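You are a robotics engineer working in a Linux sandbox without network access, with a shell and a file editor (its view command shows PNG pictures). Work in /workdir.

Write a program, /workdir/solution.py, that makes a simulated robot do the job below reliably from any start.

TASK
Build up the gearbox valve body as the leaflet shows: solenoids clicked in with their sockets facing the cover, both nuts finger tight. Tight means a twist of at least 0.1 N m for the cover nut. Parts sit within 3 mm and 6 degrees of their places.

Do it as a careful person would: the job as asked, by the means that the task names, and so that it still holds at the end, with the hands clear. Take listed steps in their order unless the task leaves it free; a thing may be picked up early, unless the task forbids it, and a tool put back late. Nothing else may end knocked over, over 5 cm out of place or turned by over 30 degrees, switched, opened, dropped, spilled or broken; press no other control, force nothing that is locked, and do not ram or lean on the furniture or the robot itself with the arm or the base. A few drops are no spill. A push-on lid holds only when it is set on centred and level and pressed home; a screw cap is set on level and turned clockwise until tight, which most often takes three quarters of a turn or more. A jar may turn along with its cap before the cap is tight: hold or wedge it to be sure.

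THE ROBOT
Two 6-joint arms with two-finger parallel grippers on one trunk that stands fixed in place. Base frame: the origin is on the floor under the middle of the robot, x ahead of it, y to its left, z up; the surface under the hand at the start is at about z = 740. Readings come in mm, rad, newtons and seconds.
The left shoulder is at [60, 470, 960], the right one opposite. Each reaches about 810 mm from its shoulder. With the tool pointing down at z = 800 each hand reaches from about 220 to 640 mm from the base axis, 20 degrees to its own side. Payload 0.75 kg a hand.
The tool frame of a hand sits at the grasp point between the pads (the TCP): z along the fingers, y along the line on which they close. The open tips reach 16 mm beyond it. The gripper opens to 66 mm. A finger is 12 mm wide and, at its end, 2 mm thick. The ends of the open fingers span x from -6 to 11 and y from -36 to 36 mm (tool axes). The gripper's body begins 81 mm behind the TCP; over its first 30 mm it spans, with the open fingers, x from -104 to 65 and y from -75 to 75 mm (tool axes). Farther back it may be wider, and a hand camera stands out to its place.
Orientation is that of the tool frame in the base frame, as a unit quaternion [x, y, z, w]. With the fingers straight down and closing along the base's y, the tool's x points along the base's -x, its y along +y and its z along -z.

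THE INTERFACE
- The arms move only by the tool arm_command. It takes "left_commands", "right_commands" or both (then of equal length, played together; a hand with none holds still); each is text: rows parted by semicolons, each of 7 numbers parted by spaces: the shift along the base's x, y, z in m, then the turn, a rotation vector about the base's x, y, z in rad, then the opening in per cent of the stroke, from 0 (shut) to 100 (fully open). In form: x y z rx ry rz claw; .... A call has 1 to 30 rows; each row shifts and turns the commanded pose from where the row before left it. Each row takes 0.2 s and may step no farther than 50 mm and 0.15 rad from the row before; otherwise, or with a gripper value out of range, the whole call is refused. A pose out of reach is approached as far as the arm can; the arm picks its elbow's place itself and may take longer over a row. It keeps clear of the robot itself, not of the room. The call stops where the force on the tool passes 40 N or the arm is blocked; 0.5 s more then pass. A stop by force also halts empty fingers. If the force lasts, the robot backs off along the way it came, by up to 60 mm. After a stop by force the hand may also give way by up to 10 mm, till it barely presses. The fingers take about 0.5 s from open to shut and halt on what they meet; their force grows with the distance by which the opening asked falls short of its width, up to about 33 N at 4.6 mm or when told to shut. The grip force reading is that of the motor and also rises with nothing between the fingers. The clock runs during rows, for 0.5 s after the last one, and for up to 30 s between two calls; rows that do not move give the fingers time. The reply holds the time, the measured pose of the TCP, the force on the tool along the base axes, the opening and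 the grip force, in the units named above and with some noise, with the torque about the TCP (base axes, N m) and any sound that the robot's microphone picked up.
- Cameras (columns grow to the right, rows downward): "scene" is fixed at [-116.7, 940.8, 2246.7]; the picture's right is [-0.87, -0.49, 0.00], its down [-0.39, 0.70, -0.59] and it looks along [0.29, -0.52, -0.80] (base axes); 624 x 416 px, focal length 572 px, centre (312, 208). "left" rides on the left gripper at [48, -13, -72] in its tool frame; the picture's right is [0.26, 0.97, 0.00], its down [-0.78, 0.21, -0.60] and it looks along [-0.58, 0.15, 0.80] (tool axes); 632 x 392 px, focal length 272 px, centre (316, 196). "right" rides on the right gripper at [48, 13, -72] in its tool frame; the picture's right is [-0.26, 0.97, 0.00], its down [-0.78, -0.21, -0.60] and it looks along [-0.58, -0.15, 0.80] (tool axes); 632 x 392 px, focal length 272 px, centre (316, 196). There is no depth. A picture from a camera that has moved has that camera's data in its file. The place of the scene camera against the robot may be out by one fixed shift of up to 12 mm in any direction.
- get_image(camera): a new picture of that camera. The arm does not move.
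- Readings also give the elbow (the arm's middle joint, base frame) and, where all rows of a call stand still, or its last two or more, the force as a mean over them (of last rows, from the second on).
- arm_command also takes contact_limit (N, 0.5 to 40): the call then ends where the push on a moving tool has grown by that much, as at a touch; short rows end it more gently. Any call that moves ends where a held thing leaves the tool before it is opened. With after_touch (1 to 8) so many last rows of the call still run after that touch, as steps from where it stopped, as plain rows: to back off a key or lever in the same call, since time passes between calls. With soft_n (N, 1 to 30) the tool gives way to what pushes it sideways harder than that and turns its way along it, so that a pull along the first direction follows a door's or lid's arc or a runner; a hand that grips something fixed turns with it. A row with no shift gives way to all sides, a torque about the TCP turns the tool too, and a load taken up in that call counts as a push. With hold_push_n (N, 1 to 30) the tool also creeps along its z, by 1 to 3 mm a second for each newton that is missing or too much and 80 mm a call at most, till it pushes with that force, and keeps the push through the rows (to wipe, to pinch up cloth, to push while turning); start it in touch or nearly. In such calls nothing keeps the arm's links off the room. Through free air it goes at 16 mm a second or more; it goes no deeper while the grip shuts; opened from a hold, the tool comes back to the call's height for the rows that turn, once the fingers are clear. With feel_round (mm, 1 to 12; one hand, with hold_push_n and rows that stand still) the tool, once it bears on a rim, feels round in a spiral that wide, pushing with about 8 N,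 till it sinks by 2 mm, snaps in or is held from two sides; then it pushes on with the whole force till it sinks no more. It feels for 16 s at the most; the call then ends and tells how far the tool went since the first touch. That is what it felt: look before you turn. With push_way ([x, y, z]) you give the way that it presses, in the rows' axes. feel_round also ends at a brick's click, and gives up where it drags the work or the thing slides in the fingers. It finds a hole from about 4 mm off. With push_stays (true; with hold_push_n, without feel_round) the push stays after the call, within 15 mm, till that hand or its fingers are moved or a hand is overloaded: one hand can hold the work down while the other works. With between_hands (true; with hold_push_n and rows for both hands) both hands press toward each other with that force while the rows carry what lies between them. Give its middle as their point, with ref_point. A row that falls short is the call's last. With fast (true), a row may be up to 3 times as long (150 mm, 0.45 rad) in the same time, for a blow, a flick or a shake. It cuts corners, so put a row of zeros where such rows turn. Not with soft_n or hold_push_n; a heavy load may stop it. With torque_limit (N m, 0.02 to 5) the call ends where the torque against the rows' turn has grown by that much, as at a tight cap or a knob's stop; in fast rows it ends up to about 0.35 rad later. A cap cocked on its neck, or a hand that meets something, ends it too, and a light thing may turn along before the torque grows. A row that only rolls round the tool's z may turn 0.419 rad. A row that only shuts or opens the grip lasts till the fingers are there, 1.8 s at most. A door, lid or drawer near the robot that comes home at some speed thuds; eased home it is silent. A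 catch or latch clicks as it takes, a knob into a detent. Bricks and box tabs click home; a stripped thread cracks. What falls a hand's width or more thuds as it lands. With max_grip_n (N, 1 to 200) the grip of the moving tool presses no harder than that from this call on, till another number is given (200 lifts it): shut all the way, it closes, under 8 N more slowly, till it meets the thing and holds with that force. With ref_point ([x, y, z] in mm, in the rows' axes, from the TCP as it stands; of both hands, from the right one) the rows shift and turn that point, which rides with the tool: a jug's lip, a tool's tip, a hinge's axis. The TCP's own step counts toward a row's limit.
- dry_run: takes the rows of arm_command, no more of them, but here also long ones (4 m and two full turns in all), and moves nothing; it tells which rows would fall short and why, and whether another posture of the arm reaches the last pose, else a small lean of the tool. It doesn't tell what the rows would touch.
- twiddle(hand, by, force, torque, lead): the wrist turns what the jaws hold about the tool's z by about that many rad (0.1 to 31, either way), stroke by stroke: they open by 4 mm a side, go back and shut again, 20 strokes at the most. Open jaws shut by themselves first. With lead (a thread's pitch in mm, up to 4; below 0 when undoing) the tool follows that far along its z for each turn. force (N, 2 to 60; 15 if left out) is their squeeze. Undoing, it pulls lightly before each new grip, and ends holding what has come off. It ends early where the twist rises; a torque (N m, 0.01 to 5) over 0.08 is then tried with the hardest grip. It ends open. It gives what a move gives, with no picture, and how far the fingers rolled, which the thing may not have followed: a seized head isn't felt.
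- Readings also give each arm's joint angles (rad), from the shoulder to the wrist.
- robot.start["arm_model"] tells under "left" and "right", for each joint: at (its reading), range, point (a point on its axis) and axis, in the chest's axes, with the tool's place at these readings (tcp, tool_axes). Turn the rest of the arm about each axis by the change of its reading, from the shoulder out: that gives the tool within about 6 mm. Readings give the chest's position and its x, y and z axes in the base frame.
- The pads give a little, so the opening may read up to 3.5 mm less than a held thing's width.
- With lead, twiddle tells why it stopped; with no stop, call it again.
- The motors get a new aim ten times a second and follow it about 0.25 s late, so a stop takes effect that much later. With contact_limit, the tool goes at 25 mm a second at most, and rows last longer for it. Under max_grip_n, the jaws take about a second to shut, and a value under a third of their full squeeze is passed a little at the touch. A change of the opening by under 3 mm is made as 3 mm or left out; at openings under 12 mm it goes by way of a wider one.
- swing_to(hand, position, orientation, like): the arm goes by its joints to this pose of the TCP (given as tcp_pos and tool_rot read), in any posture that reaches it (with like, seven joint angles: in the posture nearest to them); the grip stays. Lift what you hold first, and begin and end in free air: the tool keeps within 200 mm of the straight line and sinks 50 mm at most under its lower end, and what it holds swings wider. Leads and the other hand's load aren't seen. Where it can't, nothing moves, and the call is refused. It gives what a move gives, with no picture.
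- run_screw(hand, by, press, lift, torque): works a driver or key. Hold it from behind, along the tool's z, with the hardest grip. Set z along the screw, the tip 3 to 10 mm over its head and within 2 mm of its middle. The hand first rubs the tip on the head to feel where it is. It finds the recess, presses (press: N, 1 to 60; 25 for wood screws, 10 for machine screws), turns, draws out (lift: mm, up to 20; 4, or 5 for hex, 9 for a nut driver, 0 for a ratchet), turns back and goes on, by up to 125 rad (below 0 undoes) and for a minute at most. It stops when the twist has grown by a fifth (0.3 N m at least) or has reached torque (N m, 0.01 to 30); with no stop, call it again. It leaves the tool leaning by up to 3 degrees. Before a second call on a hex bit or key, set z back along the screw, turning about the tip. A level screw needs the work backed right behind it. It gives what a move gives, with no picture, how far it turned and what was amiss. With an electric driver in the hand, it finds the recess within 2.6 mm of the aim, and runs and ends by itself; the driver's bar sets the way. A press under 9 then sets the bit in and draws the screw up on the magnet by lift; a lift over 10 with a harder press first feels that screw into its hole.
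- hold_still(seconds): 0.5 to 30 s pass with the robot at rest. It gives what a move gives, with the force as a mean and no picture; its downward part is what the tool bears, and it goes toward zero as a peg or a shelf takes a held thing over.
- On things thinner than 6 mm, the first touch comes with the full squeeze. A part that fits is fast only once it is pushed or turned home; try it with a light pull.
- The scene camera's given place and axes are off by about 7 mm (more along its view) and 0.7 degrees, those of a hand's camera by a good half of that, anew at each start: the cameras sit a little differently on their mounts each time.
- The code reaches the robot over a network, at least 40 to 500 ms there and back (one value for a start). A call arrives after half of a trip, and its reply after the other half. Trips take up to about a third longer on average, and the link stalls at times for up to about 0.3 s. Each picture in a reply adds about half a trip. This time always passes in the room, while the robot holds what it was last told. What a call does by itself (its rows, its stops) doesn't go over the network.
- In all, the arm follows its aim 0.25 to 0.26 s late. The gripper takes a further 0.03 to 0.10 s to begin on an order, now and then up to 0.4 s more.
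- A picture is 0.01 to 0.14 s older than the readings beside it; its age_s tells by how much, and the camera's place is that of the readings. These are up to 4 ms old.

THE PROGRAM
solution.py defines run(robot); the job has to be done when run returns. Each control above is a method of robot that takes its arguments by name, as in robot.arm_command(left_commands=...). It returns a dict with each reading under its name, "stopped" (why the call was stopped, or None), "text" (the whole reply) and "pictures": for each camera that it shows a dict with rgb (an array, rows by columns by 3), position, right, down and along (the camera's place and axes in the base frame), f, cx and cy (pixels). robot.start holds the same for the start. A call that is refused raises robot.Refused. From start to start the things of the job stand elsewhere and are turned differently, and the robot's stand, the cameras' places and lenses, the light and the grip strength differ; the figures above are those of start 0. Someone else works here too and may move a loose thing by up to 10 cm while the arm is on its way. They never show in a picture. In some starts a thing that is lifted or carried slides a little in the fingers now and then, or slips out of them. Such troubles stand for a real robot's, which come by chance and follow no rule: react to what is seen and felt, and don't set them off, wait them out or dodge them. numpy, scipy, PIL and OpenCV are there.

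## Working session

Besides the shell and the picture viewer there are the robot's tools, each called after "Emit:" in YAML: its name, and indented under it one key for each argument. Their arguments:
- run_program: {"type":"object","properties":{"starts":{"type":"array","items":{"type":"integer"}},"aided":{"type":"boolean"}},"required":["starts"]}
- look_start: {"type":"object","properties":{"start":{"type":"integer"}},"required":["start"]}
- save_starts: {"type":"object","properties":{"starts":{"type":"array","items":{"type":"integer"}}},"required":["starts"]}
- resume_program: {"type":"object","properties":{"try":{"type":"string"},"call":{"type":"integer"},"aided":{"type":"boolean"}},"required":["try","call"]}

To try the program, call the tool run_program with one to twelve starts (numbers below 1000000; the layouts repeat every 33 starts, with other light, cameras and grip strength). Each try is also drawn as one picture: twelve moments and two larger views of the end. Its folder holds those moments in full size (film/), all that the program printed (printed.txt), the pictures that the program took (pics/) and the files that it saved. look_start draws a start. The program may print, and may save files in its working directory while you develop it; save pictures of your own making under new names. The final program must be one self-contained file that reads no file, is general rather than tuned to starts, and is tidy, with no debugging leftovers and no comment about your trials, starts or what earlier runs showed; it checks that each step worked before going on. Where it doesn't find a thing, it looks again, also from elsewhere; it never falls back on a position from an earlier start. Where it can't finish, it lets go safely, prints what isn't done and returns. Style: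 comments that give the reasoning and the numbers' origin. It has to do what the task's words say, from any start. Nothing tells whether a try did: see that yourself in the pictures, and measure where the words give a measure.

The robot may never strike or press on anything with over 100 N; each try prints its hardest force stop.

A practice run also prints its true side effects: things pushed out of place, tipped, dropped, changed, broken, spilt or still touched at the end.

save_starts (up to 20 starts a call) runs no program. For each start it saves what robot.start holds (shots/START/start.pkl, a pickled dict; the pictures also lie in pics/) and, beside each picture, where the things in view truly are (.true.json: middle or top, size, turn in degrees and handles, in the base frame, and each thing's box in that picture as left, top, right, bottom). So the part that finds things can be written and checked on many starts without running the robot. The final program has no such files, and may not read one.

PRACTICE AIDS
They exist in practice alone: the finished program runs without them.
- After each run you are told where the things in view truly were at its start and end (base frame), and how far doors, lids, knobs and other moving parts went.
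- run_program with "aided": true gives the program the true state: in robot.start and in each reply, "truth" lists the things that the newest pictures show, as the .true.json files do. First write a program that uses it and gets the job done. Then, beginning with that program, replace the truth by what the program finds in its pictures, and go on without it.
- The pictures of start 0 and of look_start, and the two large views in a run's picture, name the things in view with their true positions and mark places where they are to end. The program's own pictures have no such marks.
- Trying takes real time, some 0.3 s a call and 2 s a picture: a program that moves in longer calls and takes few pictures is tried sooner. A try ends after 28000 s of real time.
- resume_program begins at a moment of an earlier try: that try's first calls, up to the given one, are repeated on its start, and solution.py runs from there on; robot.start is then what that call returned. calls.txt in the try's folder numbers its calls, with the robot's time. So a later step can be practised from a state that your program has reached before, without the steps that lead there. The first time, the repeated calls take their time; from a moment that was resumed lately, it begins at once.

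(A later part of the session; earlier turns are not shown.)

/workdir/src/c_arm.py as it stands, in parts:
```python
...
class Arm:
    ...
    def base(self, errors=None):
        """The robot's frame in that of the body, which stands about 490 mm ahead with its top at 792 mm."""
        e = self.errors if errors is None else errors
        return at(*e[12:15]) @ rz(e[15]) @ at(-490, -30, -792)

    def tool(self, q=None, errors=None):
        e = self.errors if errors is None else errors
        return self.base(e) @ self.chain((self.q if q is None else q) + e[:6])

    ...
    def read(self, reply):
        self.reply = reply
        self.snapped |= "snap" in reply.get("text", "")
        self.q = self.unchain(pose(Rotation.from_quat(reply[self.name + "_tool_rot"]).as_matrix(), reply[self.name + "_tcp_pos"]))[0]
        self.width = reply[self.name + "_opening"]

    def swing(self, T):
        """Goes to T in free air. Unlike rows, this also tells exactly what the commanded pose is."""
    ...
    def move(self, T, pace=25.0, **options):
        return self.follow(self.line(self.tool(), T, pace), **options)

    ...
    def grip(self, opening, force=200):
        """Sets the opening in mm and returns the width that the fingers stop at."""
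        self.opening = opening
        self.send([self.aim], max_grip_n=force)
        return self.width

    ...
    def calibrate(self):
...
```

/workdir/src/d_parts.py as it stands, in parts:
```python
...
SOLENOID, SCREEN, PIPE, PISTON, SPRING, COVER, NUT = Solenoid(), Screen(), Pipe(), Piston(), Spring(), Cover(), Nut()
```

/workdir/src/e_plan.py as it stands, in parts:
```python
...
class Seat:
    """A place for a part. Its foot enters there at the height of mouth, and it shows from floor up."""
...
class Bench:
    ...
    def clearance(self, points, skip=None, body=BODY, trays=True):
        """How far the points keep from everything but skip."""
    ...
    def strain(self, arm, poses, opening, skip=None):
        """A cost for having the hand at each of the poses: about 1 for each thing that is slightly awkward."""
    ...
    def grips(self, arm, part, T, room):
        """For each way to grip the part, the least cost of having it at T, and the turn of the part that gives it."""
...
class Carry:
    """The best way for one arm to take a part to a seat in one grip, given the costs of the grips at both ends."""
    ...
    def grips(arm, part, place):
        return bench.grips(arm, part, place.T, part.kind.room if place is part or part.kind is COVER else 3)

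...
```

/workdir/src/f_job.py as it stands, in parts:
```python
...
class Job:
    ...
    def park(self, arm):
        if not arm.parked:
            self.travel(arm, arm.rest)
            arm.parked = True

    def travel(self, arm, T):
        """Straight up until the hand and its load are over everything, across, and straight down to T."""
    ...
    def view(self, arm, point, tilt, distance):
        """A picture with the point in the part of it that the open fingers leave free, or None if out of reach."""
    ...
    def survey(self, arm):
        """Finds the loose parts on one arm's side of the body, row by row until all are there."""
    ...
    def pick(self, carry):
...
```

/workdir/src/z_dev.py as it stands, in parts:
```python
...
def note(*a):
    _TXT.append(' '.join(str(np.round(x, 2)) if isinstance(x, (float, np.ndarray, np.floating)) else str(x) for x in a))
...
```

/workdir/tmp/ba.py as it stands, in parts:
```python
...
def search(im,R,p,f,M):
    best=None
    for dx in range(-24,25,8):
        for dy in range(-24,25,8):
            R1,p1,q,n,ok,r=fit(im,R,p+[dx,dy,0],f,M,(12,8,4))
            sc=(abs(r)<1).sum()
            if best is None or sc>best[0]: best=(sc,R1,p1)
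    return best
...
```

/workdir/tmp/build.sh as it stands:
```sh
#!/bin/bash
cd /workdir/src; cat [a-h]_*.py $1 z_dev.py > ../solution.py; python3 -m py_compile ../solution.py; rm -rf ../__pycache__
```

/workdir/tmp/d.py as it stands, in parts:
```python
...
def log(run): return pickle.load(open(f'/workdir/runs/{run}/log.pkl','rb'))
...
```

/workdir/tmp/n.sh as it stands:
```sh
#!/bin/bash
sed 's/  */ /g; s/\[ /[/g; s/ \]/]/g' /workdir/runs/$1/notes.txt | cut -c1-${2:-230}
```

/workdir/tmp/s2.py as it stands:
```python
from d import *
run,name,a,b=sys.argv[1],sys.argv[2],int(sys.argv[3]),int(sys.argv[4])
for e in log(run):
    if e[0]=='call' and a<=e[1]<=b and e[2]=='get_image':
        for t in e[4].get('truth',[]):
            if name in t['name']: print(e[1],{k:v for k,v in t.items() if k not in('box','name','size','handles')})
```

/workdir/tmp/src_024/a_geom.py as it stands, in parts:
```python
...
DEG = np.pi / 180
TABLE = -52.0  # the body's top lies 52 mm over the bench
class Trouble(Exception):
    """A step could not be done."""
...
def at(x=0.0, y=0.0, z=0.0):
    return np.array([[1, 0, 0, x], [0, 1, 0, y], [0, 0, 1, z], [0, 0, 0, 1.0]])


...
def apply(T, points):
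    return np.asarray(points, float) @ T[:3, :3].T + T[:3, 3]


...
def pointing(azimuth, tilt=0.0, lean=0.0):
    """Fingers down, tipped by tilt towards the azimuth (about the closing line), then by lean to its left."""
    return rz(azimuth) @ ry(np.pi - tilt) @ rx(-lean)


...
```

```bash
cd /workdir/tmp; cat > s10.py <<'E'
from d import *
import re,glob
for f in sorted(glob.glob('/workdir/runs/%s*/notes.txt'%sys.argv[1])):
    txt=open(f).read().split('\n'); run=f.split('/')[-2]
    hits=[i for i,l in enumerate(txt) if 'held thing left' in l and re.search(r'#(\d+)',l)]
    if not hits: continue
    L=log(run); C={e[1]:e for e in L if e[0]=='call'}
    for i in hits:
        n=int(re.search(r'#(\d+)',txt[i]).group(1))
        k=i
        while k>0 and txt[k].startswith(' '): k-=1
        e=C[n]; hand='left' if '(left' in txt[i] else 'right'
        p=C[n-1][4]
        print(run,n,txt[k][:24],'|',re.search(r'row \d+',txt[i]).group(0),'of',len(e[3].get(hand+'_commands','').split(';')),np.array(p[hand+'_tcp_pos']),'->',np.array(e[4][hand+'_tcp_pos']),p[hand+'_opening'],e[4][hand+'_opening'], 'thud' in e[4]['text'])
E
python3 s10.py 02; ./n.sh 025_start10 250 | tail -42
```

```text
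022_start20 154 nut brass left  [-34.2 1 | row 3 of 3 [456.6  88.5 859.1] -> [460.1  91.7 855.5] 12.0 0.0 False
024_start0 707 nut brass left  [-34.2 1 | row 1 of 1 [472.1 203.7 840.7] -> [474.7 199.2 841. ] 5.4 0.0 False
024_start0 884 nut brass left  [-34.2 - | row 1 of 1 [461.2  51.2 839.7] -> [464.8  51.5 839.6] 5.4 0.0 False
024_start21 446 piston grey right stop [ | row 7 of 30 [ 587.4 -226.2  789.5] -> [ 589.3 -226.8  885.8] 28.3 0.0 False
024_start5 840 nut brass left  [-34.2 1 | row 1 of 1 [472.6 198.7 840. ] -> [472.1 203.5 839.3] 5.4 0.0 False
024_start9 721 nut brass left  [-34.2 1 | row 1 of 1 [471.7 201.1 839.8] -> [475.4 196.9 842. ] 9.1 0.0 False
025_start10 460 piston grey right stop [ | row 5 of 28 [ 559.4 -151.5  775.2] -> [ 559.1 -152.1  850.9] 28.8 0.0 False
025_start10 555 piston grey left  [-34.2 | row 15 of 21 [333.8 117.5 780.6] -> [446.2  70.9 885.6] 28.8 0.0 True
025_start10 844 nut brass left  [-34.2 1 | row 4 of 7 [458.2 194.8 841.4] -> [464.2 201.1 843.4] 12.6 0.0 False
025_start10 854 nut brass left  [-34.2 1 | row 1 of 25 [454.  181.3 844.2] -> [454.  181.2 844.3] 0.0 0.0 False
025_start10 864 nut brass left  [-34.2 1 | row 3 of 25 [455.6 187.5 839.6] -> [447.3 184.1 840.9] 11.9 0.0 False
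025_start25 876 nut brass left  [-34.2 - | row 16 of 30 [458.5  44.6 846.8] -> [458.   42.9 853.8] 12.2 0.0 False
025_start25 894 nut brass left  [-34.2 - | row 27 of 30 [459.2  43.  847.7] -> [461.7  42.6 860.7] 12.2 0.0 False
025_start27 96 solenoid orange right  [ | row 3 of 3 [540.8  -5.  850.9] -> [541.7  -0.2 871.5] 26.3 0.0 False
025_start4 386 piston grey left  [-34.2 | row 8 of 21 [334.6   6.2 777.7] -> [337.6  10.1 877.3] 28.8 0.0 False
 #864 t=1401.9 arm_command stopped in row 3 (left hand): the held thing left the tool; the commanded pose is now the measured one ['stopped in row 3 (left hand): the held thing left the tool; the commanded pose is now the measured one']
 open [0.46 2.1 2.91] 2.64 [1.1 -0.9 2.1] [0.12, 0.1, -0.01] 28.1
 shut [-0.82 0.15 -1.06] 2.63 [-0.2 0.6 4.1] [0.01, 0.01, 0.01] 13.7
 #875 t=1422.7 arm_command stopped in row 6 (left hand): the torque grew by the amount asked; the commanded pose is now the measured one ['stopped in row 6 (left hand): the torque grew by the amount asked; the commanded pose is now the measured one']
 tight? 1.77 [-0.05, -0.18, 0.19] 12.6 13.7
 body 86 0.76 [0.58 -0.07 0.48 -0.07 0.08 0.16]
 misfit 880 50 0.98 0.98 [0.2 -0.08 0.42 -0.09 -0.28 19.48] 0.97
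nut brass right stop [-165. -40.] [0. 10. 0. 0.] 0.33 0.0 60.0 call 880
 pick 884 42 1.0 1.0 [-1.44 1.13 -1.06 -0. 0.01 -0.49]
 at [0.31 0.8 0.81 0.22 -0.17 -0.33]
 width 11.9 [0.3 0.9 0.61 0.2 -0.17 -0.22]
 hold 890 48 0.98 [0.37 0.12 0.42 0. 0.11 -0.01] 48 0.98 [0.22 0.08 0.68 0. 0.38 -0.03]
 set down [0.97 -0.02 2.27 0.32 0.02 -0.26]
nut brass left [-34.2 -42.9] [0. 0. 0. 0.] 1.4 -120.0 -45.0 call 894
 pick 897 52 1.0 1.0 [2.91 -0.61 0.8 0.01 0.02 0.02]
 at [0.57 0.09 -0.66 -0.4 -0.03 0.05]
 width 11.9 [0.86 -0.03 -0.75 -0.46 -0.13 0.14]
 body 80 0.93 [0.44 -0.01 0.44 0.06 -0.05 -0.1]
 hold 904 40 0.89 [0.01 -0.1 0.09 0. 0.02 0.02] 39 0.87 [-0.24 -0.01 0.47 0. -0.76 0.08]
 over 0 [-0.74 1.13 -1.79 0.37 0.17 -0.03] 577.74
 on [-0.63 0.89 1.76] 0.02 [-9.9 10.6 7.4] [0.29, 0.13, -0.03] 11.9
 forth [2.26 -1. 0.88] -2.62 [-3.4 3.2 3.6] [0.21, 0.13, 0.0] 12.2
 pull [1.33 -0.53 5.82] -2.62 [0.7 -0.8 -16.4] [-0.18, -0.08, 0.02] 11.9
 open [1.38 -2.52 3.28] 2.62 [1.1 -1.5 2.5] [0.09, 0.13, 0.0] 28.1
 shut [0.26 0.65 0.5] 2.62 [-0.4 -0.2 0.3] [0.13, 0.2, -0.01] 12.2
 open [2.71 -0.62 2.42] 2.62 [0.3 1. 1.7] [0.05, 0.11, 0.0] 28.1
 shut [0.4 1.19 -1.14] 2.61 [-4.5 4. -0.2] [-0.19, 0.01, 0.02] 12.2
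 open [-0.28 -0.42 -0.97] 2.62 [-3.7 3.7 0.2] [-0.01, -0.08, -0.03] 28.1
 shut [0.59 -0.04 -0.78] 2.62 [0.1 1.4 0.1] [0.02, 0.08, 0.02] 12.2
 open [0.09 -1.63 1.99] 2.61 [0.5 -0.4 2.3] [0.13, 0.06, -0.01] 28.1
 shut [0.79 0.37 -0.94] 2.61 [-0.2 -0.3 6.5] [0.16, 0.19, 0.0] 12.2
 open [0.59 -0.14 1.] 2.62 [0.5 -1. 1.5] [0.09, 0.07, 0.02] 28.1
 shut [0.68 -0.05 -0.3] 2.62 [3.2 -2.3 9.2] [0.15, 0.2, -0.04] 12.2
 open [-0.02 -1.13 0.91] 2.62 [0.4 -0.6 1.4] [0.09, 0.04, -0.01] 28.1
 shut [0.77 0.27 -1.46] 2.61 [2.3 -3.3 8.] [0.11, 0.18, -0.01] 12.2
 open [0.82 0.28 0.84] 2.62 [-0.8 0.9 0.8] [0.08, 0.09, -0.02] 28.1
 shut [0.81 0.37 -0.36] 2.62 [3. -1.3 7.6] [0.17, 0.25, 0.01] 12.2
 #961 t=1601.9 arm_command stopped in row 24 (left hand): the torque grew by the amount asked; the commanded pose is now the measured one ['stopped in row 24 (left hand): the torque grew by the amount asked; the commanded pose is now the measured one
 tight? -1.28 [-0.02, 0.16, 0.22] 13.0 12.2
 body 123 0.98 [0.47 0.2 -0.21 0.01 -0.08 -0.15]
 misfit 966 51 0.98 0.98 [0.19 0.37 0.05 -0.01 0.11 12.46] 0.89
cpu 94.34
```

```bash
cd /workdir/tmp; ./n.sh 025_start10 170 | grep -A12 "#555"; python3 s2.py 025_start10 piston 550 600 | head -20; ./n.sh 025_start10 170 | grep -B22 -A8 "#844"; ./n.sh 025_start25 170 | grep -B12 -A14 "#876"
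```

```text
 #555 t=837.8 arm_command stopped in row 15 (left hand): the held thing left the tool; the commanded pose is now the measured one ['heard: thud', 'stopped in row 15 (left
ASTRAY the piston slipped out of the fingers
survey right -235 [('spr', 'red', 0.78, True), ('spr', 'whi', 1.35, True), ('spr', 'pur', 0.85, True), ('nut', 'bra', 1.7, True), ('nut', 'bra', 1.73, True)] {(<<run_path
survey right -125 [('spr', 'red', 1.64, True), ('spr', 'whi', 2.24, True), ('spr', 'pur', 1.42, True), ('nut', 'bra', 3.48, True), ('nut', 'bra', 3.53, True), ('pis', 'gr
piston grey left [-34.2 -4.9] [0. 0. 0. 0.] 1.78 -45.0 -45.0 call 582
 pick 585 88 0.95 0.95 [-0.45 -3.98 0.06 0. 0.02 0.01]
 at [0.27 -0.21 0.24 -0.24 -0.21 0.01]
 width 28.4 [-0.37 0.76 0.46 0.01 0.06 0.02]
 body 121 0.98 [0.07 0.14 0.06 -0.07 -0.05 -0.09]
 hold 592 84 0.91 [0.75 0.02 0.35 0.01 -0.09 0.03] 85 0.9 [1.45 -0.26 -0.9 0.05 2.32 -0.02]
 over 0 [0.55 0.59 1.94 0.12 -0.42 0.07] 563.15
 inside [0.52 -0.38 -2.1 -0.11 -0.32 0.26] [-0.5 1.9 10.1]
 hold 598 69 0.76 [0.68 -0.03 -0.58 -0.04 -0.84 -0.12] 80 0.86 [0.43 0.12 0.07 -0. -3.84 0.38]
560 {'centre': [458.0, 115.0, 788.0], 'yaw': -1.0, 'tilt': 0, 'foot_top_z': [776.0, 800.0]}
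560 {'centre': [312.0, 128.0, 752.0], 'yaw': -4.0, 'tilt': 0, 'foot_top_z': [740.0, 764.0]}
560 {'centre': [458.0, 155.0, 788.0], 'yaw': -10.0, 'tilt': 0, 'foot_top_z': [776.0, 800.0]}
562 {'centre': [458.0, 115.0, 788.0], 'yaw': -1.0, 'tilt': 0, 'foot_top_z': [776.0, 800.0]}
562 {'centre': [312.0, 128.0, 752.0], 'yaw': -4.0, 'tilt': 0, 'foot_top_z': [740.0, 764.0]}
562 {'centre': [458.0, 155.0, 788.0], 'yaw': -10.0, 'tilt': 0, 'foot_top_z': [776.0, 800.0]}
564 {'centre': [458.0, 115.0, 788.0], 'yaw': -1.0, 'tilt': 0, 'foot_top_z': [776.0, 800.0]}
564 {'centre': [312.0, 128.0, 752.0], 'yaw': -4.0, 'tilt': 0, 'foot_top_z': [740.0, 764.0]}
564 {'centre': [458.0, 155.0, 788.0], 'yaw': -10.0, 'tilt': 0, 'foot_top_z': [776.0, 800.0]}
566 {'centre': [458.0, 115.0, 788.0], 'yaw': -1.0, 'tilt': 0, 'foot_top_z': [776.0, 800.0]}
566 {'centre': [312.0, 128.0, 752.0], 'yaw': -4.0, 'tilt': 0, 'foot_top_z': [740.0, 764.0]}
566 {'centre': [458.0, 155.0, 788.0], 'yaw': -10.0, 'tilt': 0, 'foot_top_z': [776.0, 800.0]}
568 {'centre': [458.0, 115.0, 788.0], 'yaw': -1.0, 'tilt': 0, 'foot_top_z': [776.0, 800.0]}
568 {'centre': [312.0, 128.0, 752.0], 'yaw': -4.0, 'tilt': 0, 'foot_top_z': [740.0, 764.0]}
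568 {'centre': [458.0, 155.0, 788.0], 'yaw': -10.0, 'tilt': 0, 'foot_top_z': [776.0, 800.0]}
570 {'centre': [458.0, 115.0, 788.0], 'yaw': -1.0, 'tilt': 0, 'foot_top_z': [776.0, 800.0]}
570 {'centre': [312.0, 128.0, 752.0], 'yaw': -4.0, 'tilt': 0, 'foot_top_z': [740.0, 764.0]}
570 {'centre': [458.0, 155.0, 788.0], 'yaw': -10.0, 'tilt': 0, 'foot_top_z': [776.0, 800.0]}
572 {'centre': [458.0, 115.0, 788.0], 'yaw': -1.0, 'tilt': 0, 'foot_top_z': [776.0, 800.0]}
572 {'centre': [312.0, 128.0, 752.0], 'yaw': -4.0, 'tilt': 0, 'foot_top_z': [740.0, 764.0]}
 body 65 0.76 [0.03 0.21 -0.2 0.13 0.01 0.05]
 hold 789 32 0.73 [0.81 -0.03 0.31 -0.01 -0.37 -0.01] 33 0.75 [0.65 0.13 0.73 -0. -4.85 -0.01]
 over 0 [0.11 -0.3 1.49 -0.12 0.01 0.2] 490.64
 on [-0.37 -0.13 -0.51] 0.06 [0.1 0.5 8.6] [0.12, 0.19, -0.02] 11.9
 forth [-1.27 0.07 -1.3] -2.61 [-5.5 3.5 10.1] [0.07, -0.09, 0.01] 11.9
 pull [-1.61 0.24 2.77] -2.62 [5. -4.7 -16.5] [-0.06, -0.16, 0.01] 11.9
 open [0.71 0.38 1.16] 2.62 [0.9 -0.7 1.8] [0.04, 0.13, 0.0] 28.1
 shut [-0.7 -0.2 0.15] 2.62 [0.7 -1.2 7.5] [0.1, 0.18, 0.0] 11.9
 open [0.66 0.25 1.96] 2.62 [0.3 -0.6 2.1] [0.06, 0.13, 0.04] 28.1
 shut [-0.57 -0.29 -0.66] 2.62 [-1.5 0.8 2.6] [0.03, -0.09, -0.01] 11.9
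 open [-1.58 0.72 -2.21] 2.62 [-4.5 2.4 0.2] [-0.05, -0.09, 0.02] 28.1
 shut [-0.77 0.01 0.28] 2.62 [5.5 -4. -0.5] [-0.02, -0.09, -0.01] 11.9
 open [-0.5 -0.02 0.01] 2.62 [0.3 -0.3 2.1] [0.12, 0.1, -0.02] 28.1
 shut [-0.7 -0.03 -0.19] 2.62 [-1.6 1.8 2.4] [0.04, -0.08, -0.01] 12.2
 open [-0.11 1.16 0.66] 2.62 [0.9 -0.5 1.9] [0.1, 0.07, -0.05] 28.1
 shut [-0.2 -1.23 0.45] 2.62 [-3.9 2.9 0.4] [-0.01, 0.18, 0.0] 11.9
 open [-1.26 1.24 -0.92] 2.62 [0.1 0.7 1.7] [0.04, 0.11, 0.04] 28.1
 shut [0.12 -1.56 -0.17] 2.62 [-5.9 3.7 0.3] [-0.06, -0.09, 0.04] 12.2
 open [-0.83 -1.97 0.62] 2.62 [-0.3 -1. 1.8] [0.15, 0.12, -0.03] 28.1
 shut [-0.67 0.21 -1.18] 2.62 [-1.1 -0.6 1.7] [0.03, 0.05, 0.0] 11.9
 #842 t=1361.3 arm_command stopped in row 24 (left hand): the torque grew by the amount asked; the commanded pose is now the measured one ['stopped in row 24 (left hand):
 tight? -1.36 [0.08, -0.03, 0.16] 12.6 11.9
 #844 t=1364.7 arm_command stopped in row 4 (left hand): the held thing left the tool; the commanded pose is now the measured one ['stopped in row 4 (left hand): the held
 open [2.16 -3.91 9.71] 2.61 [0.9 0. 1.4] [0.12, 0.08, -0.04] 28.1
 shut [-0.32 -0.2 0.85] 2.61 [-0.7 -0.5 5.1] [0.01, 0.0, 0.01] 14.0
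 #852 t=1378.1 arm_command stopped in row 6 (left hand): the torque grew by the amount asked; the commanded pose is now the measured one ['stopped in row 6 (left hand): t
 tight? 1.75 [-0.14, -0.05, -0.01] 0.0 14.0
 #854 t=1380.6 arm_command stopped in row 1 (left hand): the held thing left the tool; the commanded pose is now the measured one ['stopped in row 1 (left hand): the held
 open [2.24 -0.05 1.63] 2.63 [1.4 0.7 1.1] [0.12, 0.09, -0.01] 28.1
 shut [-1.05 0.18 -1.47] 2.63 [2.5 -2.7 4.4] [-0.02, 0.19, -0.03] 13.7
 #862 t=1398.4 arm_command stopped in row 6 (left hand): the torque grew by the amount asked; the commanded pose is now the measured one ['stopped in row 6 (left hand): t
 over 0 [-0.39 0.42 -0.08 0.08 -0.03 -0.09] 582.0
 on [0.45 0.1 -2.18] -0.03 [-2.2 1.3 3.9] [0.11, 0.06, -0.02] 12.0
 forth [8.59 -3.75 -2.55] -2.61 [11.4 -13. -3.8] [0.14, -0.11, 0.1] 12.3
 pull [2.55 -3.14 2.72] -2.62 [8.8 -9.2 -20.9] [-0.11, -0.28, 0.0] 12.2
 open [-1.63 0.17 0.88] 2.62 [-0.6 0.6 1.3] [0.08, 0.12, 0.01] 28.1
 shut [2.27 2.02 -1.47] 2.62 [-0.6 1.5 -0.1] [-0.15, 0.07, 0.0] 12.2
 #857 t=1256.7 arm_command stopped in row 10 (left hand): the torque grew by the amount asked; the commanded pose is now the measured one ['stopped in row 10 (left hand):
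 tight? 0.9 [0.25, 0.02, 0.06] 12.3 12.2
 open [2.55 -2.08 12.02] 2.63 [-3. 1.8 0.4] [0.05, 0.11, 0.01] 28.1
 shut [2.86 1.15 0.23] 2.63 [-3.6 4.8 -0.1] [-0.16, -0.1, 0.01] 12.2
 open [1.47 1.32 0.47] 2.63 [1.4 -1.5 1.5] [0.16, 0.05, -0.02] 28.1
 shut [2.58 0.45 2.93] 2.62 [4.6 -5.3 -0.2] [-0.02, -0.01, 0.03] 12.2
 #876 t=1293.9 arm_command stopped in row 16 (left hand): the held thing left the tool; the commanded pose is now the measured one ['stopped in row 16 (left hand): the he
 open [1.39 -1.13 3.19] 2.61 [1. -0.4 2.] [0.09, 0.11, 0.02] 27.9
 shut [3.23 -1.11 4.85] 2.62 [5.2 -5.4 0.3] [-0.01, 0.01, 0.0] 12.2
 #894 t=1323.4 arm_command stopped in row 27 (left hand): the held thing left the tool; the commanded pose is now the measured one ['stopped in row 27 (left hand): the he
 open [0.56 -1.61 4.65] 2.6 [-1. 1.9 0.9] [0.06, 0.1, -0.02] 27.9
 shut [2.52 1.72 0.63] 2.61 [5.3 -5.6 -0.7] [0.17, 0.08, 0.04] 12.2
 #905 t=1340.6 arm_command stopped in row 9 (left hand): the torque grew by the amount asked; the commanded pose is now the measured one ['stopped in row 9 (left hand): t
 tight? 1.19 [0.11, -0.09, 0.12] 12.2 12.2
 open [3.26 1.07 4.24] 2.63 [0.7 -0.4 1.8] [0.11, 0.09, 0.02] 27.9
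 shut [2.52 0.54 0.21] 2.64 [1. 1.3 2.2] [0.07, 0.11, -0.02] 12.3
 open [-0.28 -0.3 2.28] 2.64 [0.6 -1.1 1.7] [0.07, 0.11, 0.02] 28.1
 shut [2.61 2.4 -0.85] 2.62 [0.3 0. 3.] [-0.26, -0.05, 0.04] 12.2
 open [-0.92 -0.42 4.54] 2.63 [0.3 -1.1 1.2] [0.12, 0.1, 0.02] 27.9
 shut [2.13 2.69 -1.81] 2.63 [0.2 1.5 1.1] [-0.1, 0.1, 0.01] 12.2
 #937 t=1398.7 arm_command stopped in row 11 (left hand): the torque grew by the amount asked; the commanded pose is now the measured one ['stopped in row 11 (left hand):
```

```bash
cd /workdir/tmp; ./n.sh 025_start25 150 | grep -v "^ #" | awk '/^nut/{c++} c>=1' | grep -v "open\|shut" | cut -c1-150 | head -60; ./n.sh 025_start27 170 | sed -n '/^solenoid orange/,$p' | grep -v survey | head -40
```

```text
nut brass right stop [-165. 40.] [0. 30. 0. 0.] 2.52 0.0 45.0 call 703
 pick 706 52 1.0 1.0 [-0.2 -0.38 -0.1 0. 0.01 3.27]
 at [-0.48 0.06 1.31 0.35 -0.07 -0.11]
 width 12.2 [-0.28 0.25 1.61 0.38 -0.17 -0.11]
 hold 722 50 0.98 [0.12 -0.08 -0.01 0. 0.06 0.01] 50 0.98 [0.27 -0.05 -0.27 -0. 0.32 0.09]
 set down [1.71 1.9 -0.45 0.57 -0.3 0.15]
nut brass left [-34.2 113.1] [0. 0. 0. 0.] 0.05 -120.0 -30.0 call 727
 pick 730 42 1.0 1.0 [3.54 3.4 -0.25 0. 0. -0.39]
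 at [-0.65 0.59 0.11 -0.24 -0.07 0.24]
 width 12.0 [-1.15 0.97 -0.1 -0.17 0.02 0.24]
 body 38 0.67 [0.48 0.29 0.57 0.03 -0.04 0.09]
 hold 738 42 0.88 [0.24 -0. 0.1 0. -0.07 0.03] 41 0.85 [-0.06 0.06 0.56 0.01 -1.72 0.03]
 over 0 [-0.37 -0.75 0.25 -0.26 -0.32 -0.05] 497.39
 on [-0.34 0.26 -0.48] 0.02 [-1.9 1.4 15.6] [0.1, 0.2, 0.04] 12.2
 forth [4.45 -0.82 -0.57] -2.61 [3.9 0.2 4.6] [0.08, 0.02, -0.01] 12.2
 pull [1.75 -1.14 2.54] -2.62 [9.9 -7.1 -19.1] [-0.14, -0.23, 0.01] 12.2
 tight? -1.28 [-0.03, -0.01, 0.28] 12.7 12.2
 body 70 0.78 [-0.04 -0.18 0.6 0.02 0.02 -0.06]
 misfit 798 51 1.0 1.0 [0.05 -0.16 0.13 0. -0.03 22.01] 0.92
nut brass right stop [-165. -40.] [0. 15. 0. 0.] 0.84 60.0 60.0 call 798
 pick 802 51 1.0 1.0 [1.46 -0.62 0.19 -0. 0.01 1.09]
 at [-1.15 0.63 0.36 0.21 0.23 -0.41]
 width 12.0 [-0.64 1.32 0.98 0.34 0. -0.11]
 hold 813 48 0.96 [0.11 0.08 0.34 -0. 0.17 0.02] 48 0.96 [-0.25 0.01 0.95 -0. 0.88 0.02]
 set down [-0.78 1.32 0.61 0.35 0.09 -0.09]
nut brass left [-34.2 -42.9] [0. 0. 0. 0.] 2.45 -120.0 -45.0 call 817
 pick 820 42 1.0 1.0 [0.6 2.84 -0.7 0.01 0. -0.71]
 at [0.26 0.22 -0.69 -0.02 0.16 0.03]
 width 12.0 [0.74 0.54 -0.82 0.11 -0.05 -0.13]
 body 81 0.9 [0.39 0.37 -0.29 -0.01 0.02 -0.08]
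 hold 828 43 0.9 [-0.04 0.02 -0.1 0.01 0.02 0.02] 41 0.85 [-0.06 0.02 -0.09 0.01 -0.34 0.02]
 over 0 [-0.35 -0.39 2.41 -0.1 0.08 0.09] 584.33
 on [-0.38 -1.08 0.92] -0.03 [3.2 -4.5 10.1] [0.09, 0.16, 0.04] 12.2
 forth [-3.27 -3.91 0.86] -2.61 [2.4 -3.5 11.6] [0.11, 0.12, 0.01] 12.0
 pull [3.02 0.62 17.03] -2.62 [2.3 -2.6 -3.] [-0.14, -0.1, 0.01] 12.0
 body 73 0.86 [0.22 0.58 -0.58 0.04 -0. -0.02]
 hold 842 38 0.79 [-1.52 -0.34 -0.7 0. 0.48 0.06] 44 0.92 [-3.53 0.11 1.84 0.01 -0.29 0.19]
 over 0 [-0.39 0.42 -0.08 0.08 -0.03 -0.09] 582.0
 on [0.45 0.1 -2.18] -0.03 [-2.2 1.3 3.9] [0.11, 0.06, -0.02] 12.0
 forth [8.59 -3.75 -2.55] -2.61 [11.4 -13. -3.8] [0.14, -0.11, 0.1] 12.3
 pull [2.55 -3.14 2.72] -2.62 [8.8 -9.2 -20.9] [-0.11, -0.28, 0.0] 12.2
 tight? 0.9 [0.25, 0.02, 0.06] 12.3 12.2
 tight? 1.19 [0.11, -0.09, 0.12] 12.2 12.2
 tight? 0.77 [0.4, 0.0, 0.09] 12.7 12.2
 tight? -0.34 [-0.04, -0.18, 0.31] 12.9 12.2
 body 122 0.99 [0.1 -0.15 -0.71 -0.01 -0.05 -0.23]
 misfit 944 40 0.95 0.95 [-0.01 0.03 -1.03 0.03 0.07 7.3] 1.0
cpu 71.47
solenoid orange left stop [49.9 21.] [0. 45. 0. 0.] 8.72 0.0 0.0 call 60
 pick 62 61 0.82 0.82 [-0.24 -1.14 -0.86 0.04 0.24 0.68]
 at [-0.57 0.87 -1.2 0.04 0.05 0.01]
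 width 26.7 [-0.65 0.27 -1.18 -0.05 0.05 0.22]
 slide 0.0 12.0 0.0 [-0.93 0.78 9.22] [3.1 -1.5 -5.8]
 slide 9.22 21.22 0.0 [-1.21 0.55 18.84] [0.6 -0.1 -5.1]
 slide 18.84 27.16 0.0 [-0.86 -0.52 25.09] [0. -2.1 -5.6]
 body 58 0.94 [-0.59 -0.89 -0.45 -0.01 -0.04 -0.19]
 hold 74 134 0.77 [0.68 0.04 0.76 0.13 -0.84 -0.37] 132 0.77 [0.67 0.03 0.87 0.05 -0.86 -0.46]
 over 0 [-0.14 0.49 0.35 0.02 0.13 0.15] 578.28
 inside [-0.76 -0.17 -7.1 -0.19 0.15 0.23] [-2.7 2.8 1.5]
 hold 80 115 0.66 [-0.05 0.03 0.09 0.17 -0.1 0.05] 114 0.66 [-0.06 0.04 0.11 0.17 -0.09 0.04]
 foot [-0.73 -0.44 -7.14] -7.1
 slide 14.86 2.86 0.0 [-0.6 -0.56 3.8] [1. -0.9 1.3]
 slide 3.8 0.0 0.0 [-0.52 -0.41 0.98] [0.5 -0.5 0.4]
 down [-0.52 -0.41 0.98 -0.14 0.23 -0.07] [0.5 -0.5 0.4]
 press 4.0 [-0.84 -0.68 -0.77 0.02 -0.02 0.12] [-4.9 5.6 6.1] 26.7
solenoid orange right [49.9 -105.] [15. 35. 0. 0.] 5.91 0.0 0.0 call 86
 pick 89 87 0.79 0.79 [-0.53 0.97 -1.25 0.01 0.09 -0.9]
 at [-0.15 0.95 -0.51 -0.12 0.22 0.04]
 width 26.5 [0.93 0.57 -0.4 0.01 0.02 -0.28]
 slide 0.0 12.0 0.0 [-0.8 0.12 6.7] [1.8 0.2 -4.8]
 slide 6.7 18.7 0.0 [0.14 1. 18.25] [1. 0.9 0.2]
 slide 18.25 28.25 0.0 [-1.17 -0.57 18.52] [3.2 1.7 -7.1]
 #96 t=156.0 arm_command stopped in row 3 (right hand): the held thing left the tool; the commanded pose is now the measured one ['stopped in row 3 (right hand): the held
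 slide 18.52 28.25 5.0 [-0.34 4.29 39.25] [-4.9 -4.4 0.9]
ASTRAY the solenoid slipped out of the fingers
Traceback (most recent call last):
 File "solution.py", line 1490, in run
 try: _run(_Rec(robot))
 ~~~~^^^^^^^^^^^^^
 File "solution.py", line 1458, in run
 job.fit(seat)
 ~~~~~~~^^^^^^
 File "solution.py", line 1422, in fit
 carry = plan(bench, self.arms, [part for part in parts if part.stops] or parts, seat)
 File "solution.py", line 1031, in plan
 raise Trouble("no grip reaches both the part and its place")
<run_path>.Trouble: no grip reaches both the part and its place
```

```bash
cd /workdir/src; cp -r ../src ../tmp/src_025; cat > xa.py <<'E'
def run(robot):
    job = Job(robot); bench = job.bench
    left, arm = job.arms
    for a in job.arms[::-1]:
        a.swing(a.rest); a.parked = True
    job.calibrate(arm); job.survey(arm)
    rng = np.random.default_rng(int(abs(robot.start['left_tcp_pos'][0]) * 10))
    todo = [p for p in bench.loose if p.kind in (PISTON, NUT, SPRING, SCREEN)]
    spots_ = []
    for part in todo:
        kind = part.kind
        cost, turns = bench.grips(arm, part, part.T, kind.room)
        if not np.isfinite(cost).any(): continue
        seat = Seat(kind, part.paint, (0, 0), 0, TABLE)
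        carry = Carry(arm, part, part.T, seat, (cost, turns), (0 * turns, turns))
        if carry.cost > 15: continue
        try: job.pick(carry)
        except Astray as t: note('ASTRAY', t); continue
        for _ in range(3000):
            p = apply(arm.base(), (rng.uniform(300, 620), rng.uniform(-420, -60), 740))
            T = at(p[0], p[1], TABLE + rng.uniform(45, 70)) @ pointing(rng.uniform(-np.pi, np.pi), carry.grip[1] + rng.choice([70, 80, 95]) * DEG)
            if bench.clearance(np.array([[p[0], p[1], TABLE + 5]]), part)[0] < 35 or any(np.hypot(*(p - s)[:2]) < 55 for s in spots_): continue
            if bench.strain(arm, [T], kind.width + 8, part)[0] < 3: break
        else: raise Trouble('no drop')
        job.travel(arm, T)
        arm.part = None; arm.grip(kind.width + 20); bench.loose.remove(part); spots_.append(p)
        note('dropped', kind.name, p)
        arm.move(at(z=30) @ arm.tool())
    for y in (-330, -235, -130):
        for x in range(285, 740, 90):
            job.view(arm, apply(arm.base(), (x, y, 755)), 18 * DEG, 290)
    for p in spots_:
        for d in (190, 130):
            job.view(arm, p, 5 * DEG, d)
    job.park(arm)
E
../tmp/build.sh xa.py
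```

```text
(no output)
```

Emit:
run_program:
  starts: [1,2,6,13]
  aided: true

```text
start 1: the program ran to its end; ended at 119 s after 70 calls; force stops 0; side effects: vb nut1 is still touched; picture: runs/026_start1/film.png
truly, at the start (base frame, mm): accumulator piston middle [514.0, -132.0, 752.0], turned -68.0 degrees; coil spring middle [385.0, -164.0, 762.0], turned -61.0 degrees; accumulator piston middle [620.0, -99.0, 752.0], turned -56.0 degrees; coil spring middle [410.0, -208.0, 762.0], turned -61.0 degrees; accumulator piston middle [571.0, -254.0, 752.0], turned -73.0 degrees; coil spring middle [360.0, -120.0, 762.0], turned -61.0 degrees; oil screen middle [309.0, -132.0, 766.0], turned -61.0 degrees; oil screen middle [329.0, -167.0, 766.0], turned -61.0 degrees; feed pipe middle [362.0, -225.0, 772.0], turned -61.0 degrees; accumulator cover middle [636.0, 365.0, 755.0], turned -77.0 degrees; shift solenoid middle [412.0, 407.0, 781.0], turned -53.0 degrees; shift solenoid middle [442.0, 367.0, 781.0], turned -53.0 degrees; shift solenoid middle [472.0, 327.0, 781.0], turned -53.0 degrees; shift solenoid middle [361.0, 369.0, 781.0], turned -53.0 degrees; shift solenoid middle [391.0, 329.0, 781.0], turned -53.0 degrees; shift solenoid middle [421.0, 289.0, 781.0], turned -53.0 degrees
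truly, at the end (base frame, mm): accumulator piston middle [514.0, -132.0, 752.0], turned -68.0 degrees; coil spring middle [385.0, -164.0, 762.0], turned -61.0 degrees; accumulator piston middle [620.0, -99.0, 752.0], turned -56.0 degrees; coil spring middle [410.0, -208.0, 762.0], turned -61.0 degrees; accumulator piston middle [571.0, -254.0, 752.0], turned -73.0 degrees; coil spring middle [360.0, -120.0, 762.0], turned -61.0 degrees; oil screen middle [309.0, -132.0, 766.0], turned -61.0 degrees; oil screen middle [329.0, -167.0, 766.0], turned -61.0 degrees; feed pipe middle [362.0, -225.0, 772.0], turned -61.0 degrees; accumulator cover middle [636.0, 365.0, 755.0], turned -77.0 degrees; shift solenoid middle [412.0, 407.0, 781.0], turned -53.0 degrees; shift solenoid middle [442.0, 367.0, 781.0], turned -53.0 degrees; shift solenoid middle [472.0, 327.0, 781.0], turned -53.0 degrees; shift solenoid middle [361.0, 369.0, 781.0], turned -53.0 degrees; shift solenoid middle [391.0, 329.0, 781.0], turned -53.0 degrees; shift solenoid middle [421.0, 289.0, 781.0], turned -53.0 degrees
: raise Trouble('no drop')
          ^^^^^^^^^^^^^^^^^^^^^^^^
<run_path>.Trouble: no drop

start 2: the program ran to its end; ended at 259 s after 118 calls; force stops 0; side effects: none; picture: runs/026_start2/film.png
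truly, at the start (base frame, mm): accumulator piston middle [496.0, -208.0, 752.0], turned -97.0 degrees; coil spring middle [407.0, -168.0, 762.0], turned -68.0 degrees; accumulator piston middle [539.0, -104.0, 752.0], turned -70.0 degrees; coil spring middle [426.0, -214.0, 762.0], turned -68.0 degrees; accumulator piston middle [581.0, -313.0, 752.0], turned -85.0 degrees; coil spring middle [389.0, -121.0, 762.0], turned -68.0 degrees; oil screen middle [337.0, -125.0, 766.0], turned -68.0 degrees; oil screen middle [352.0, -163.0, 766.0], turned -68.0 degrees; feed pipe middle [376.0, -225.0, 772.0], turned -68.0 degrees; accumulator cover middle [696.0, 295.0, 755.0], turned -101.0 degrees; shift solenoid middle [518.0, 425.0, 781.0], turned -83.0 degrees; shift solenoid middle [524.0, 376.0, 781.0], turned -83.0 degrees; shift solenoid middle [530.0, 326.0, 781.0], turned -83.0 degrees; shift solenoid middle [455.0, 418.0, 781.0], turned -83.0 degrees; shift solenoid middle [460.0, 368.0, 781.0], turned -83.0 degrees; shift solenoid middle [466.0, 319.0, 781.0], turned -83.0 degrees
truly, at the end (base frame, mm): accumulator piston middle [503.0, -278.0, 755.0], turned -23.0 degrees; coil spring middle [368.0, -356.0, 749.0], turned 21.0 degrees; accumulator piston middle [574.0, -394.0, 755.0], turned -36.0 degrees; coil spring middle [504.0, -398.0, 749.0], turned 3.0 degrees; accumulator piston middle [586.0, -313.0, 752.0], turned -89.0 degrees; coil spring middle [388.0, -123.0, 762.0], turned -69.0 degrees; oil screen middle [336.0, -127.0, 766.0], turned -69.0 degrees; oil screen middle [483.0, -144.0, 747.0], turned 30.0 degrees; feed pipe middle [374.0, -227.0, 772.0], turned -69.0 degrees; accumulator cover middle [696.0, 295.0, 755.0], turned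 -101.0 degrees; shift solenoid middle [518.0, 425.0, 781.0], turned -83.0 degrees; shift solenoid middle [524.0, 376.0, 781.0], turned -83.0 degrees; shift solenoid middle [530.0, 326.0, 781.0], turned -83.0 degrees; shift solenoid middle [455.0, 418.0, 781.0], turned -83.0 degrees; shift solenoid middle [460.0, 368.0, 781.0], turned -83.0 degrees; shift solenoid middle [466.0, 319.0, 781.0], turned -83.0 degrees
me} slipped out of the fingers")
<run_path>.Astray: the piston slipped out of the fingers

start 6: the program ran to its end; ended at 88 s after 48 calls; force stops 0; side effects: vb nut0 is still touched; picture: runs/026_start6/film.png
truly, at the start (base frame, mm): accumulator piston middle [560.0, -111.0, 752.0], turned -118.0 degrees; coil spring middle [387.0, -187.0, 762.0], turned -86.0 degrees; accumulator piston middle [634.0, -118.0, 752.0], turned -125.0 degrees; coil spring middle [391.0, -236.0, 762.0], turned -86.0 degrees; accumulator piston middle [523.0, -323.0, 752.0], turned -88.0 degrees; coil spring middle [383.0, -137.0, 762.0], turned -86.0 degrees; oil screen middle [332.0, -125.0, 766.0], turned -86.0 degrees; oil screen middle [335.0, -165.0, 766.0], turned -86.0 degrees; feed pipe middle [340.0, -232.0, 772.0], turned -86.0 degrees; accumulator cover middle [548.0, 426.0, 755.0], turned -100.0 degrees; shift solenoid middle [397.0, 416.0, 781.0], turned -83.0 degrees; shift solenoid middle [403.0, 366.0, 781.0], turned -83.0 degrees; shift solenoid middle [410.0, 317.0, 781.0], turned -83.0 degrees; shift solenoid middle [334.0, 408.0, 781.0], turned -83.0 degrees; shift solenoid middle [340.0, 358.0, 781.0], turned -83.0 degrees; shift solenoid middle [346.0, 309.0, 781.0], turned -83.0 degrees
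truly, at the end (base frame, mm): accumulator piston middle [560.0, -111.0, 752.0], turned -118.0 degrees; coil spring middle [387.0, -187.0, 762.0], turned -86.0 degrees; accumulator piston middle [634.0, -118.0, 752.0], turned -125.0 degrees; coil spring middle [391.0, -236.0, 762.0], turned -86.0 degrees; accumulator piston middle [526.0, -383.0, 752.0], turned -29.0 degrees; coil spring middle [383.0, -137.0, 762.0], turned -86.0 degrees; oil screen middle [332.0, -125.0, 766.0], turned -86.0 degrees; oil screen middle [335.0, -165.0, 766.0], turned -86.0 degrees; feed pipe middle [340.0, -232.0, 772.0], turned -86.0 degrees; accumulator cover middle [548.0, 426.0, 755.0], turned -100.0 degrees; shift solenoid middle [397.0, 416.0, 781.0], turned -83.0 degrees; shift solenoid middle [403.0, 366.0, 781.0], turned -83.0 degrees; shift solenoid middle [410.0, 317.0, 781.0], turned -83.0 degrees; shift solenoid middle [334.0, 408.0, 781.0], turned -83.0 degrees; shift solenoid middle [340.0, 358.0, 781.0], turned -83.0 degrees; shift solenoid middle [346.0, 309.0, 781.0], turned -83.0 degrees
: raise Trouble('no drop')
          ^^^^^^^^^^^^^^^^^^^^^^^^
<run_path>.Trouble: no drop

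start 13: the program ran to its end; ended at 124 s after 71 calls; force stops 0; side effects: vb piston1 is still touched; picture: runs/026_start13/film.png
truly, at the start (base frame, mm): accumulator piston middle [565.0, -151.0, 752.0], turned -107.0 degrees; coil spring middle [386.0, -176.0, 762.0], turned -56.0 degrees; accumulator piston middle [694.0, -146.0, 752.0], turned -129.0 degrees; coil spring middle [415.0, -217.0, 762.0], turned -56.0 degrees; accumulator piston middle [610.0, -314.0, 752.0], turned -96.0 degrees; coil spring middle [358.0, -134.0, 762.0], turned -56.0 degrees; oil screen middle [308.0, -150.0, 766.0], turned -56.0 degrees; oil screen middle [331.0, -183.0, 766.0], turned -56.0 degrees; feed pipe middle [369.0, -238.0, 772.0], turned -56.0 degrees; accumulator cover middle [677.0, 269.0, 755.0], turned -68.0 degrees; shift solenoid middle [455.0, 459.0, 781.0], turned -57.0 degrees; shift solenoid middle [482.0, 417.0, 781.0], turned -57.0 degrees; shift solenoid middle [510.0, 375.0, 781.0], turned -57.0 degrees; shift solenoid middle [401.0, 424.0, 781.0], turned -57.0 degrees; shift solenoid middle [429.0, 382.0, 781.0], turned -57.0 degrees; shift solenoid middle [456.0, 340.0, 781.0], turned -57.0 degrees
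truly, at the end (base frame, mm): accumulator piston middle [565.0, -151.0, 752.0], turned -107.0 degrees; coil spring middle [386.0, -176.0, 762.0], turned -56.0 degrees; accumulator piston middle [692.0, -146.0, 760.0], turned -129.0 degrees; coil spring middle [415.0, -217.0, 762.0], turned -56.0 degrees; accumulator piston middle [586.0, -269.0, 755.0], turned 4.0 degrees; coil spring middle [358.0, -134.0, 762.0], turned -56.0 degrees; oil screen middle [308.0, -150.0, 766.0], turned -56.0 degrees; oil screen middle [331.0, -183.0, 766.0], turned -56.0 degrees; feed pipe middle [369.0, -238.0, 772.0], turned -56.0 degrees; accumulator cover middle [677.0, 269.0, 755.0], turned -68.0 degrees; shift solenoid middle [455.0, 459.0, 781.0], turned -57.0 degrees; shift solenoid middle [482.0, 417.0, 781.0], turned -57.0 degrees; shift solenoid middle [510.0, 375.0, 781.0], turned -57.0 degrees; shift solenoid middle [401.0, 424.0, 781.0], turned -57.0 degrees; shift solenoid middle [429.0, 382.0, 781.0], turned -57.0 degrees; shift solenoid middle [456.0, 340.0, 781.0], turned -57.0 degrees
: raise Trouble('no drop')
          ^^^^^^^^^^^^^^^^^^^^^^^^
<run_path>.Trouble: no drop
```

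```bash
cd /workdir/src; python3 - <<'E'
s=open('xa.py').read()
s=s.replace("rng.uniform(45, 70)) @ pointing(rng.uniform(-np.pi, np.pi), carry.grip[1] + rng.choice([70, 80, 95]) * DEG)","rng.uniform(35, 90)) @ pointing(rng.uniform(-np.pi, np.pi), carry.grip[1] + rng.choice([70, 80, 95, -70, -85, -100, -115]) * DEG)")
s=s.replace("        else: raise Trouble('no drop')\n","        else: T = at(p[0], p[1], TABLE + 60) @ pointing(0, 0); note('no drop')\n")
s=s.replace("        job.travel(arm, T)\n","        try: job.travel(arm, T)\n        except Astray as t: note('ASTRAY', t); spots_.append(part.T[:3, 3] * [1, 1, 0] + [0, 0, TABLE]); continue\n")
open('xa.py','w').write(s)
E
../tmp/build.sh xa.py
```

```text
(no output)
```

Emit:
run_program:
  starts: [1,2,6,13]
  aided: true

```text
start 1: the program ran to its end; ended at 509 s after 253 calls; force stops 0; side effects: none; picture: runs/027_start1/film.png
truly, at the start (base frame, mm): accumulator piston middle [514.0, -132.0, 752.0], turned -68.0 degrees; coil spring middle [385.0, -164.0, 762.0], turned -61.0 degrees; accumulator piston middle [620.0, -99.0, 752.0], turned -56.0 degrees; coil spring middle [410.0, -208.0, 762.0], turned -61.0 degrees; accumulator piston middle [571.0, -254.0, 752.0], turned -73.0 degrees; coil spring middle [360.0, -120.0, 762.0], turned -61.0 degrees; oil screen middle [309.0, -132.0, 766.0], turned -61.0 degrees; oil screen middle [329.0, -167.0, 766.0], turned -61.0 degrees; feed pipe middle [362.0, -225.0, 772.0], turned -61.0 degrees; accumulator cover middle [636.0, 365.0, 755.0], turned -77.0 degrees; shift solenoid middle [412.0, 407.0, 781.0], turned -53.0 degrees; shift solenoid middle [442.0, 367.0, 781.0], turned -53.0 degrees; shift solenoid middle [472.0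, 327.0, 781.0], turned -53.0 degrees; shift solenoid middle [361.0, 369.0, 781.0], turned -53.0 degrees; shift solenoid middle [391.0, 329.0, 781.0], turned -53.0 degrees; shift solenoid middle [421.0, 289.0, 781.0], turned -53.0 degrees
truly, at the end (base frame, mm):

start 2: the program ran to its end; ended at 505 s after 240 calls; force stops 0; side effects: none; picture: runs/027_start2/film.png
truly, at the start (base frame, mm): accumulator piston middle [496.0, -208.0, 752.0], turned -97.0 degrees; coil spring middle [407.0, -168.0, 762.0], turned -68.0 degrees; accumulator piston middle [539.0, -104.0, 752.0], turned -70.0 degrees; coil spring middle [426.0, -214.0, 762.0], turned -68.0 degrees; accumulator piston middle [581.0, -313.0, 752.0], turned -85.0 degrees; coil spring middle [389.0, -121.0, 762.0], turned -68.0 degrees; oil screen middle [337.0, -125.0, 766.0], turned -68.0 degrees; oil screen middle [352.0, -163.0, 766.0], turned -68.0 degrees; feed pipe middle [376.0, -225.0, 772.0], turned -68.0 degrees; accumulator cover middle [696.0, 295.0, 755.0], turned -101.0 degrees; shift solenoid middle [518.0, 425.0, 781.0], turned -83.0 degrees; shift solenoid middle [524.0, 376.0, 781.0], turned -83.0 degrees; shift solenoid middle [530.0, 326.0, 781.0], turned -83.0 degrees; shift solenoid middle [455.0, 418.0, 781.0], turned -83.0 degrees; shift solenoid middle [460.0, 368.0, 781.0], turned -83.0 degrees; shift solenoid middle [466.0, 319.0, 781.0], turned -83.0 degrees
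truly, at the end (base frame, mm):

start 6: the program ran to its end; ended at 473 s after 251 calls; force stops 0; side effects: none; picture: runs/027_start6/film.png
truly, at the start (base frame, mm): accumulator piston middle [560.0, -111.0, 752.0], turned -118.0 degrees; coil spring middle [387.0, -187.0, 762.0], turned -86.0 degrees; accumulator piston middle [634.0, -118.0, 752.0], turned -125.0 degrees; coil spring middle [391.0, -236.0, 762.0], turned -86.0 degrees; accumulator piston middle [523.0, -323.0, 752.0], turned -88.0 degrees; coil spring middle [383.0, -137.0, 762.0], turned -86.0 degrees; oil screen middle [332.0, -125.0, 766.0], turned -86.0 degrees; oil screen middle [335.0, -165.0, 766.0], turned -86.0 degrees; feed pipe middle [340.0, -232.0, 772.0], turned -86.0 degrees; accumulator cover middle [548.0, 426.0, 755.0], turned -100.0 degrees; shift solenoid middle [397.0, 416.0, 781.0], turned -83.0 degrees; shift solenoid middle [403.0, 366.0, 781.0], turned -83.0 degrees; shift solenoid middle [410.0, 317.0, 781.0], turned -83.0 degrees; shift solenoid middle [334.0, 408.0, 781.0], turned -83.0 degrees; shift solenoid middle [340.0, 358.0, 781.0], turned -83.0 degrees; shift solenoid middle [346.0, 309.0, 781.0], turned -83.0 degrees
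truly, at the end (base frame, mm):

start 13: the program ran to its end; ended at 427 s after 228 calls; force stops 0; side effects: none; picture: runs/027_start13/film.png
truly, at the start (base frame, mm): accumulator piston middle [565.0, -151.0, 752.0], turned -107.0 degrees; coil spring middle [386.0, -176.0, 762.0], turned -56.0 degrees; accumulator piston middle [694.0, -146.0, 752.0], turned -129.0 degrees; coil spring middle [415.0, -217.0, 762.0], turned -56.0 degrees; accumulator piston middle [610.0, -314.0, 752.0], turned -96.0 degrees; coil spring middle [358.0, -134.0, 762.0], turned -56.0 degrees; oil screen middle [308.0, -150.0, 766.0], turned -56.0 degrees; oil screen middle [331.0, -183.0, 766.0], turned -56.0 degrees; feed pipe middle [369.0, -238.0, 772.0], turned -56.0 degrees; accumulator cover middle [677.0, 269.0, 755.0], turned -68.0 degrees; shift solenoid middle [455.0, 459.0, 781.0], turned -57.0 degrees; shift solenoid middle [482.0, 417.0, 781.0], turned -57.0 degrees; shift solenoid middle [510.0, 375.0, 781.0], turned -57.0 degrees; shift solenoid middle [401.0, 424.0, 781.0], turned -57.0 degrees; shift solenoid middle [429.0, 382.0, 781.0], turned -57.0 degrees; shift solenoid middle [456.0, 340.0, 781.0], turned -57.0 degrees
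truly, at the end (base frame, mm):
```

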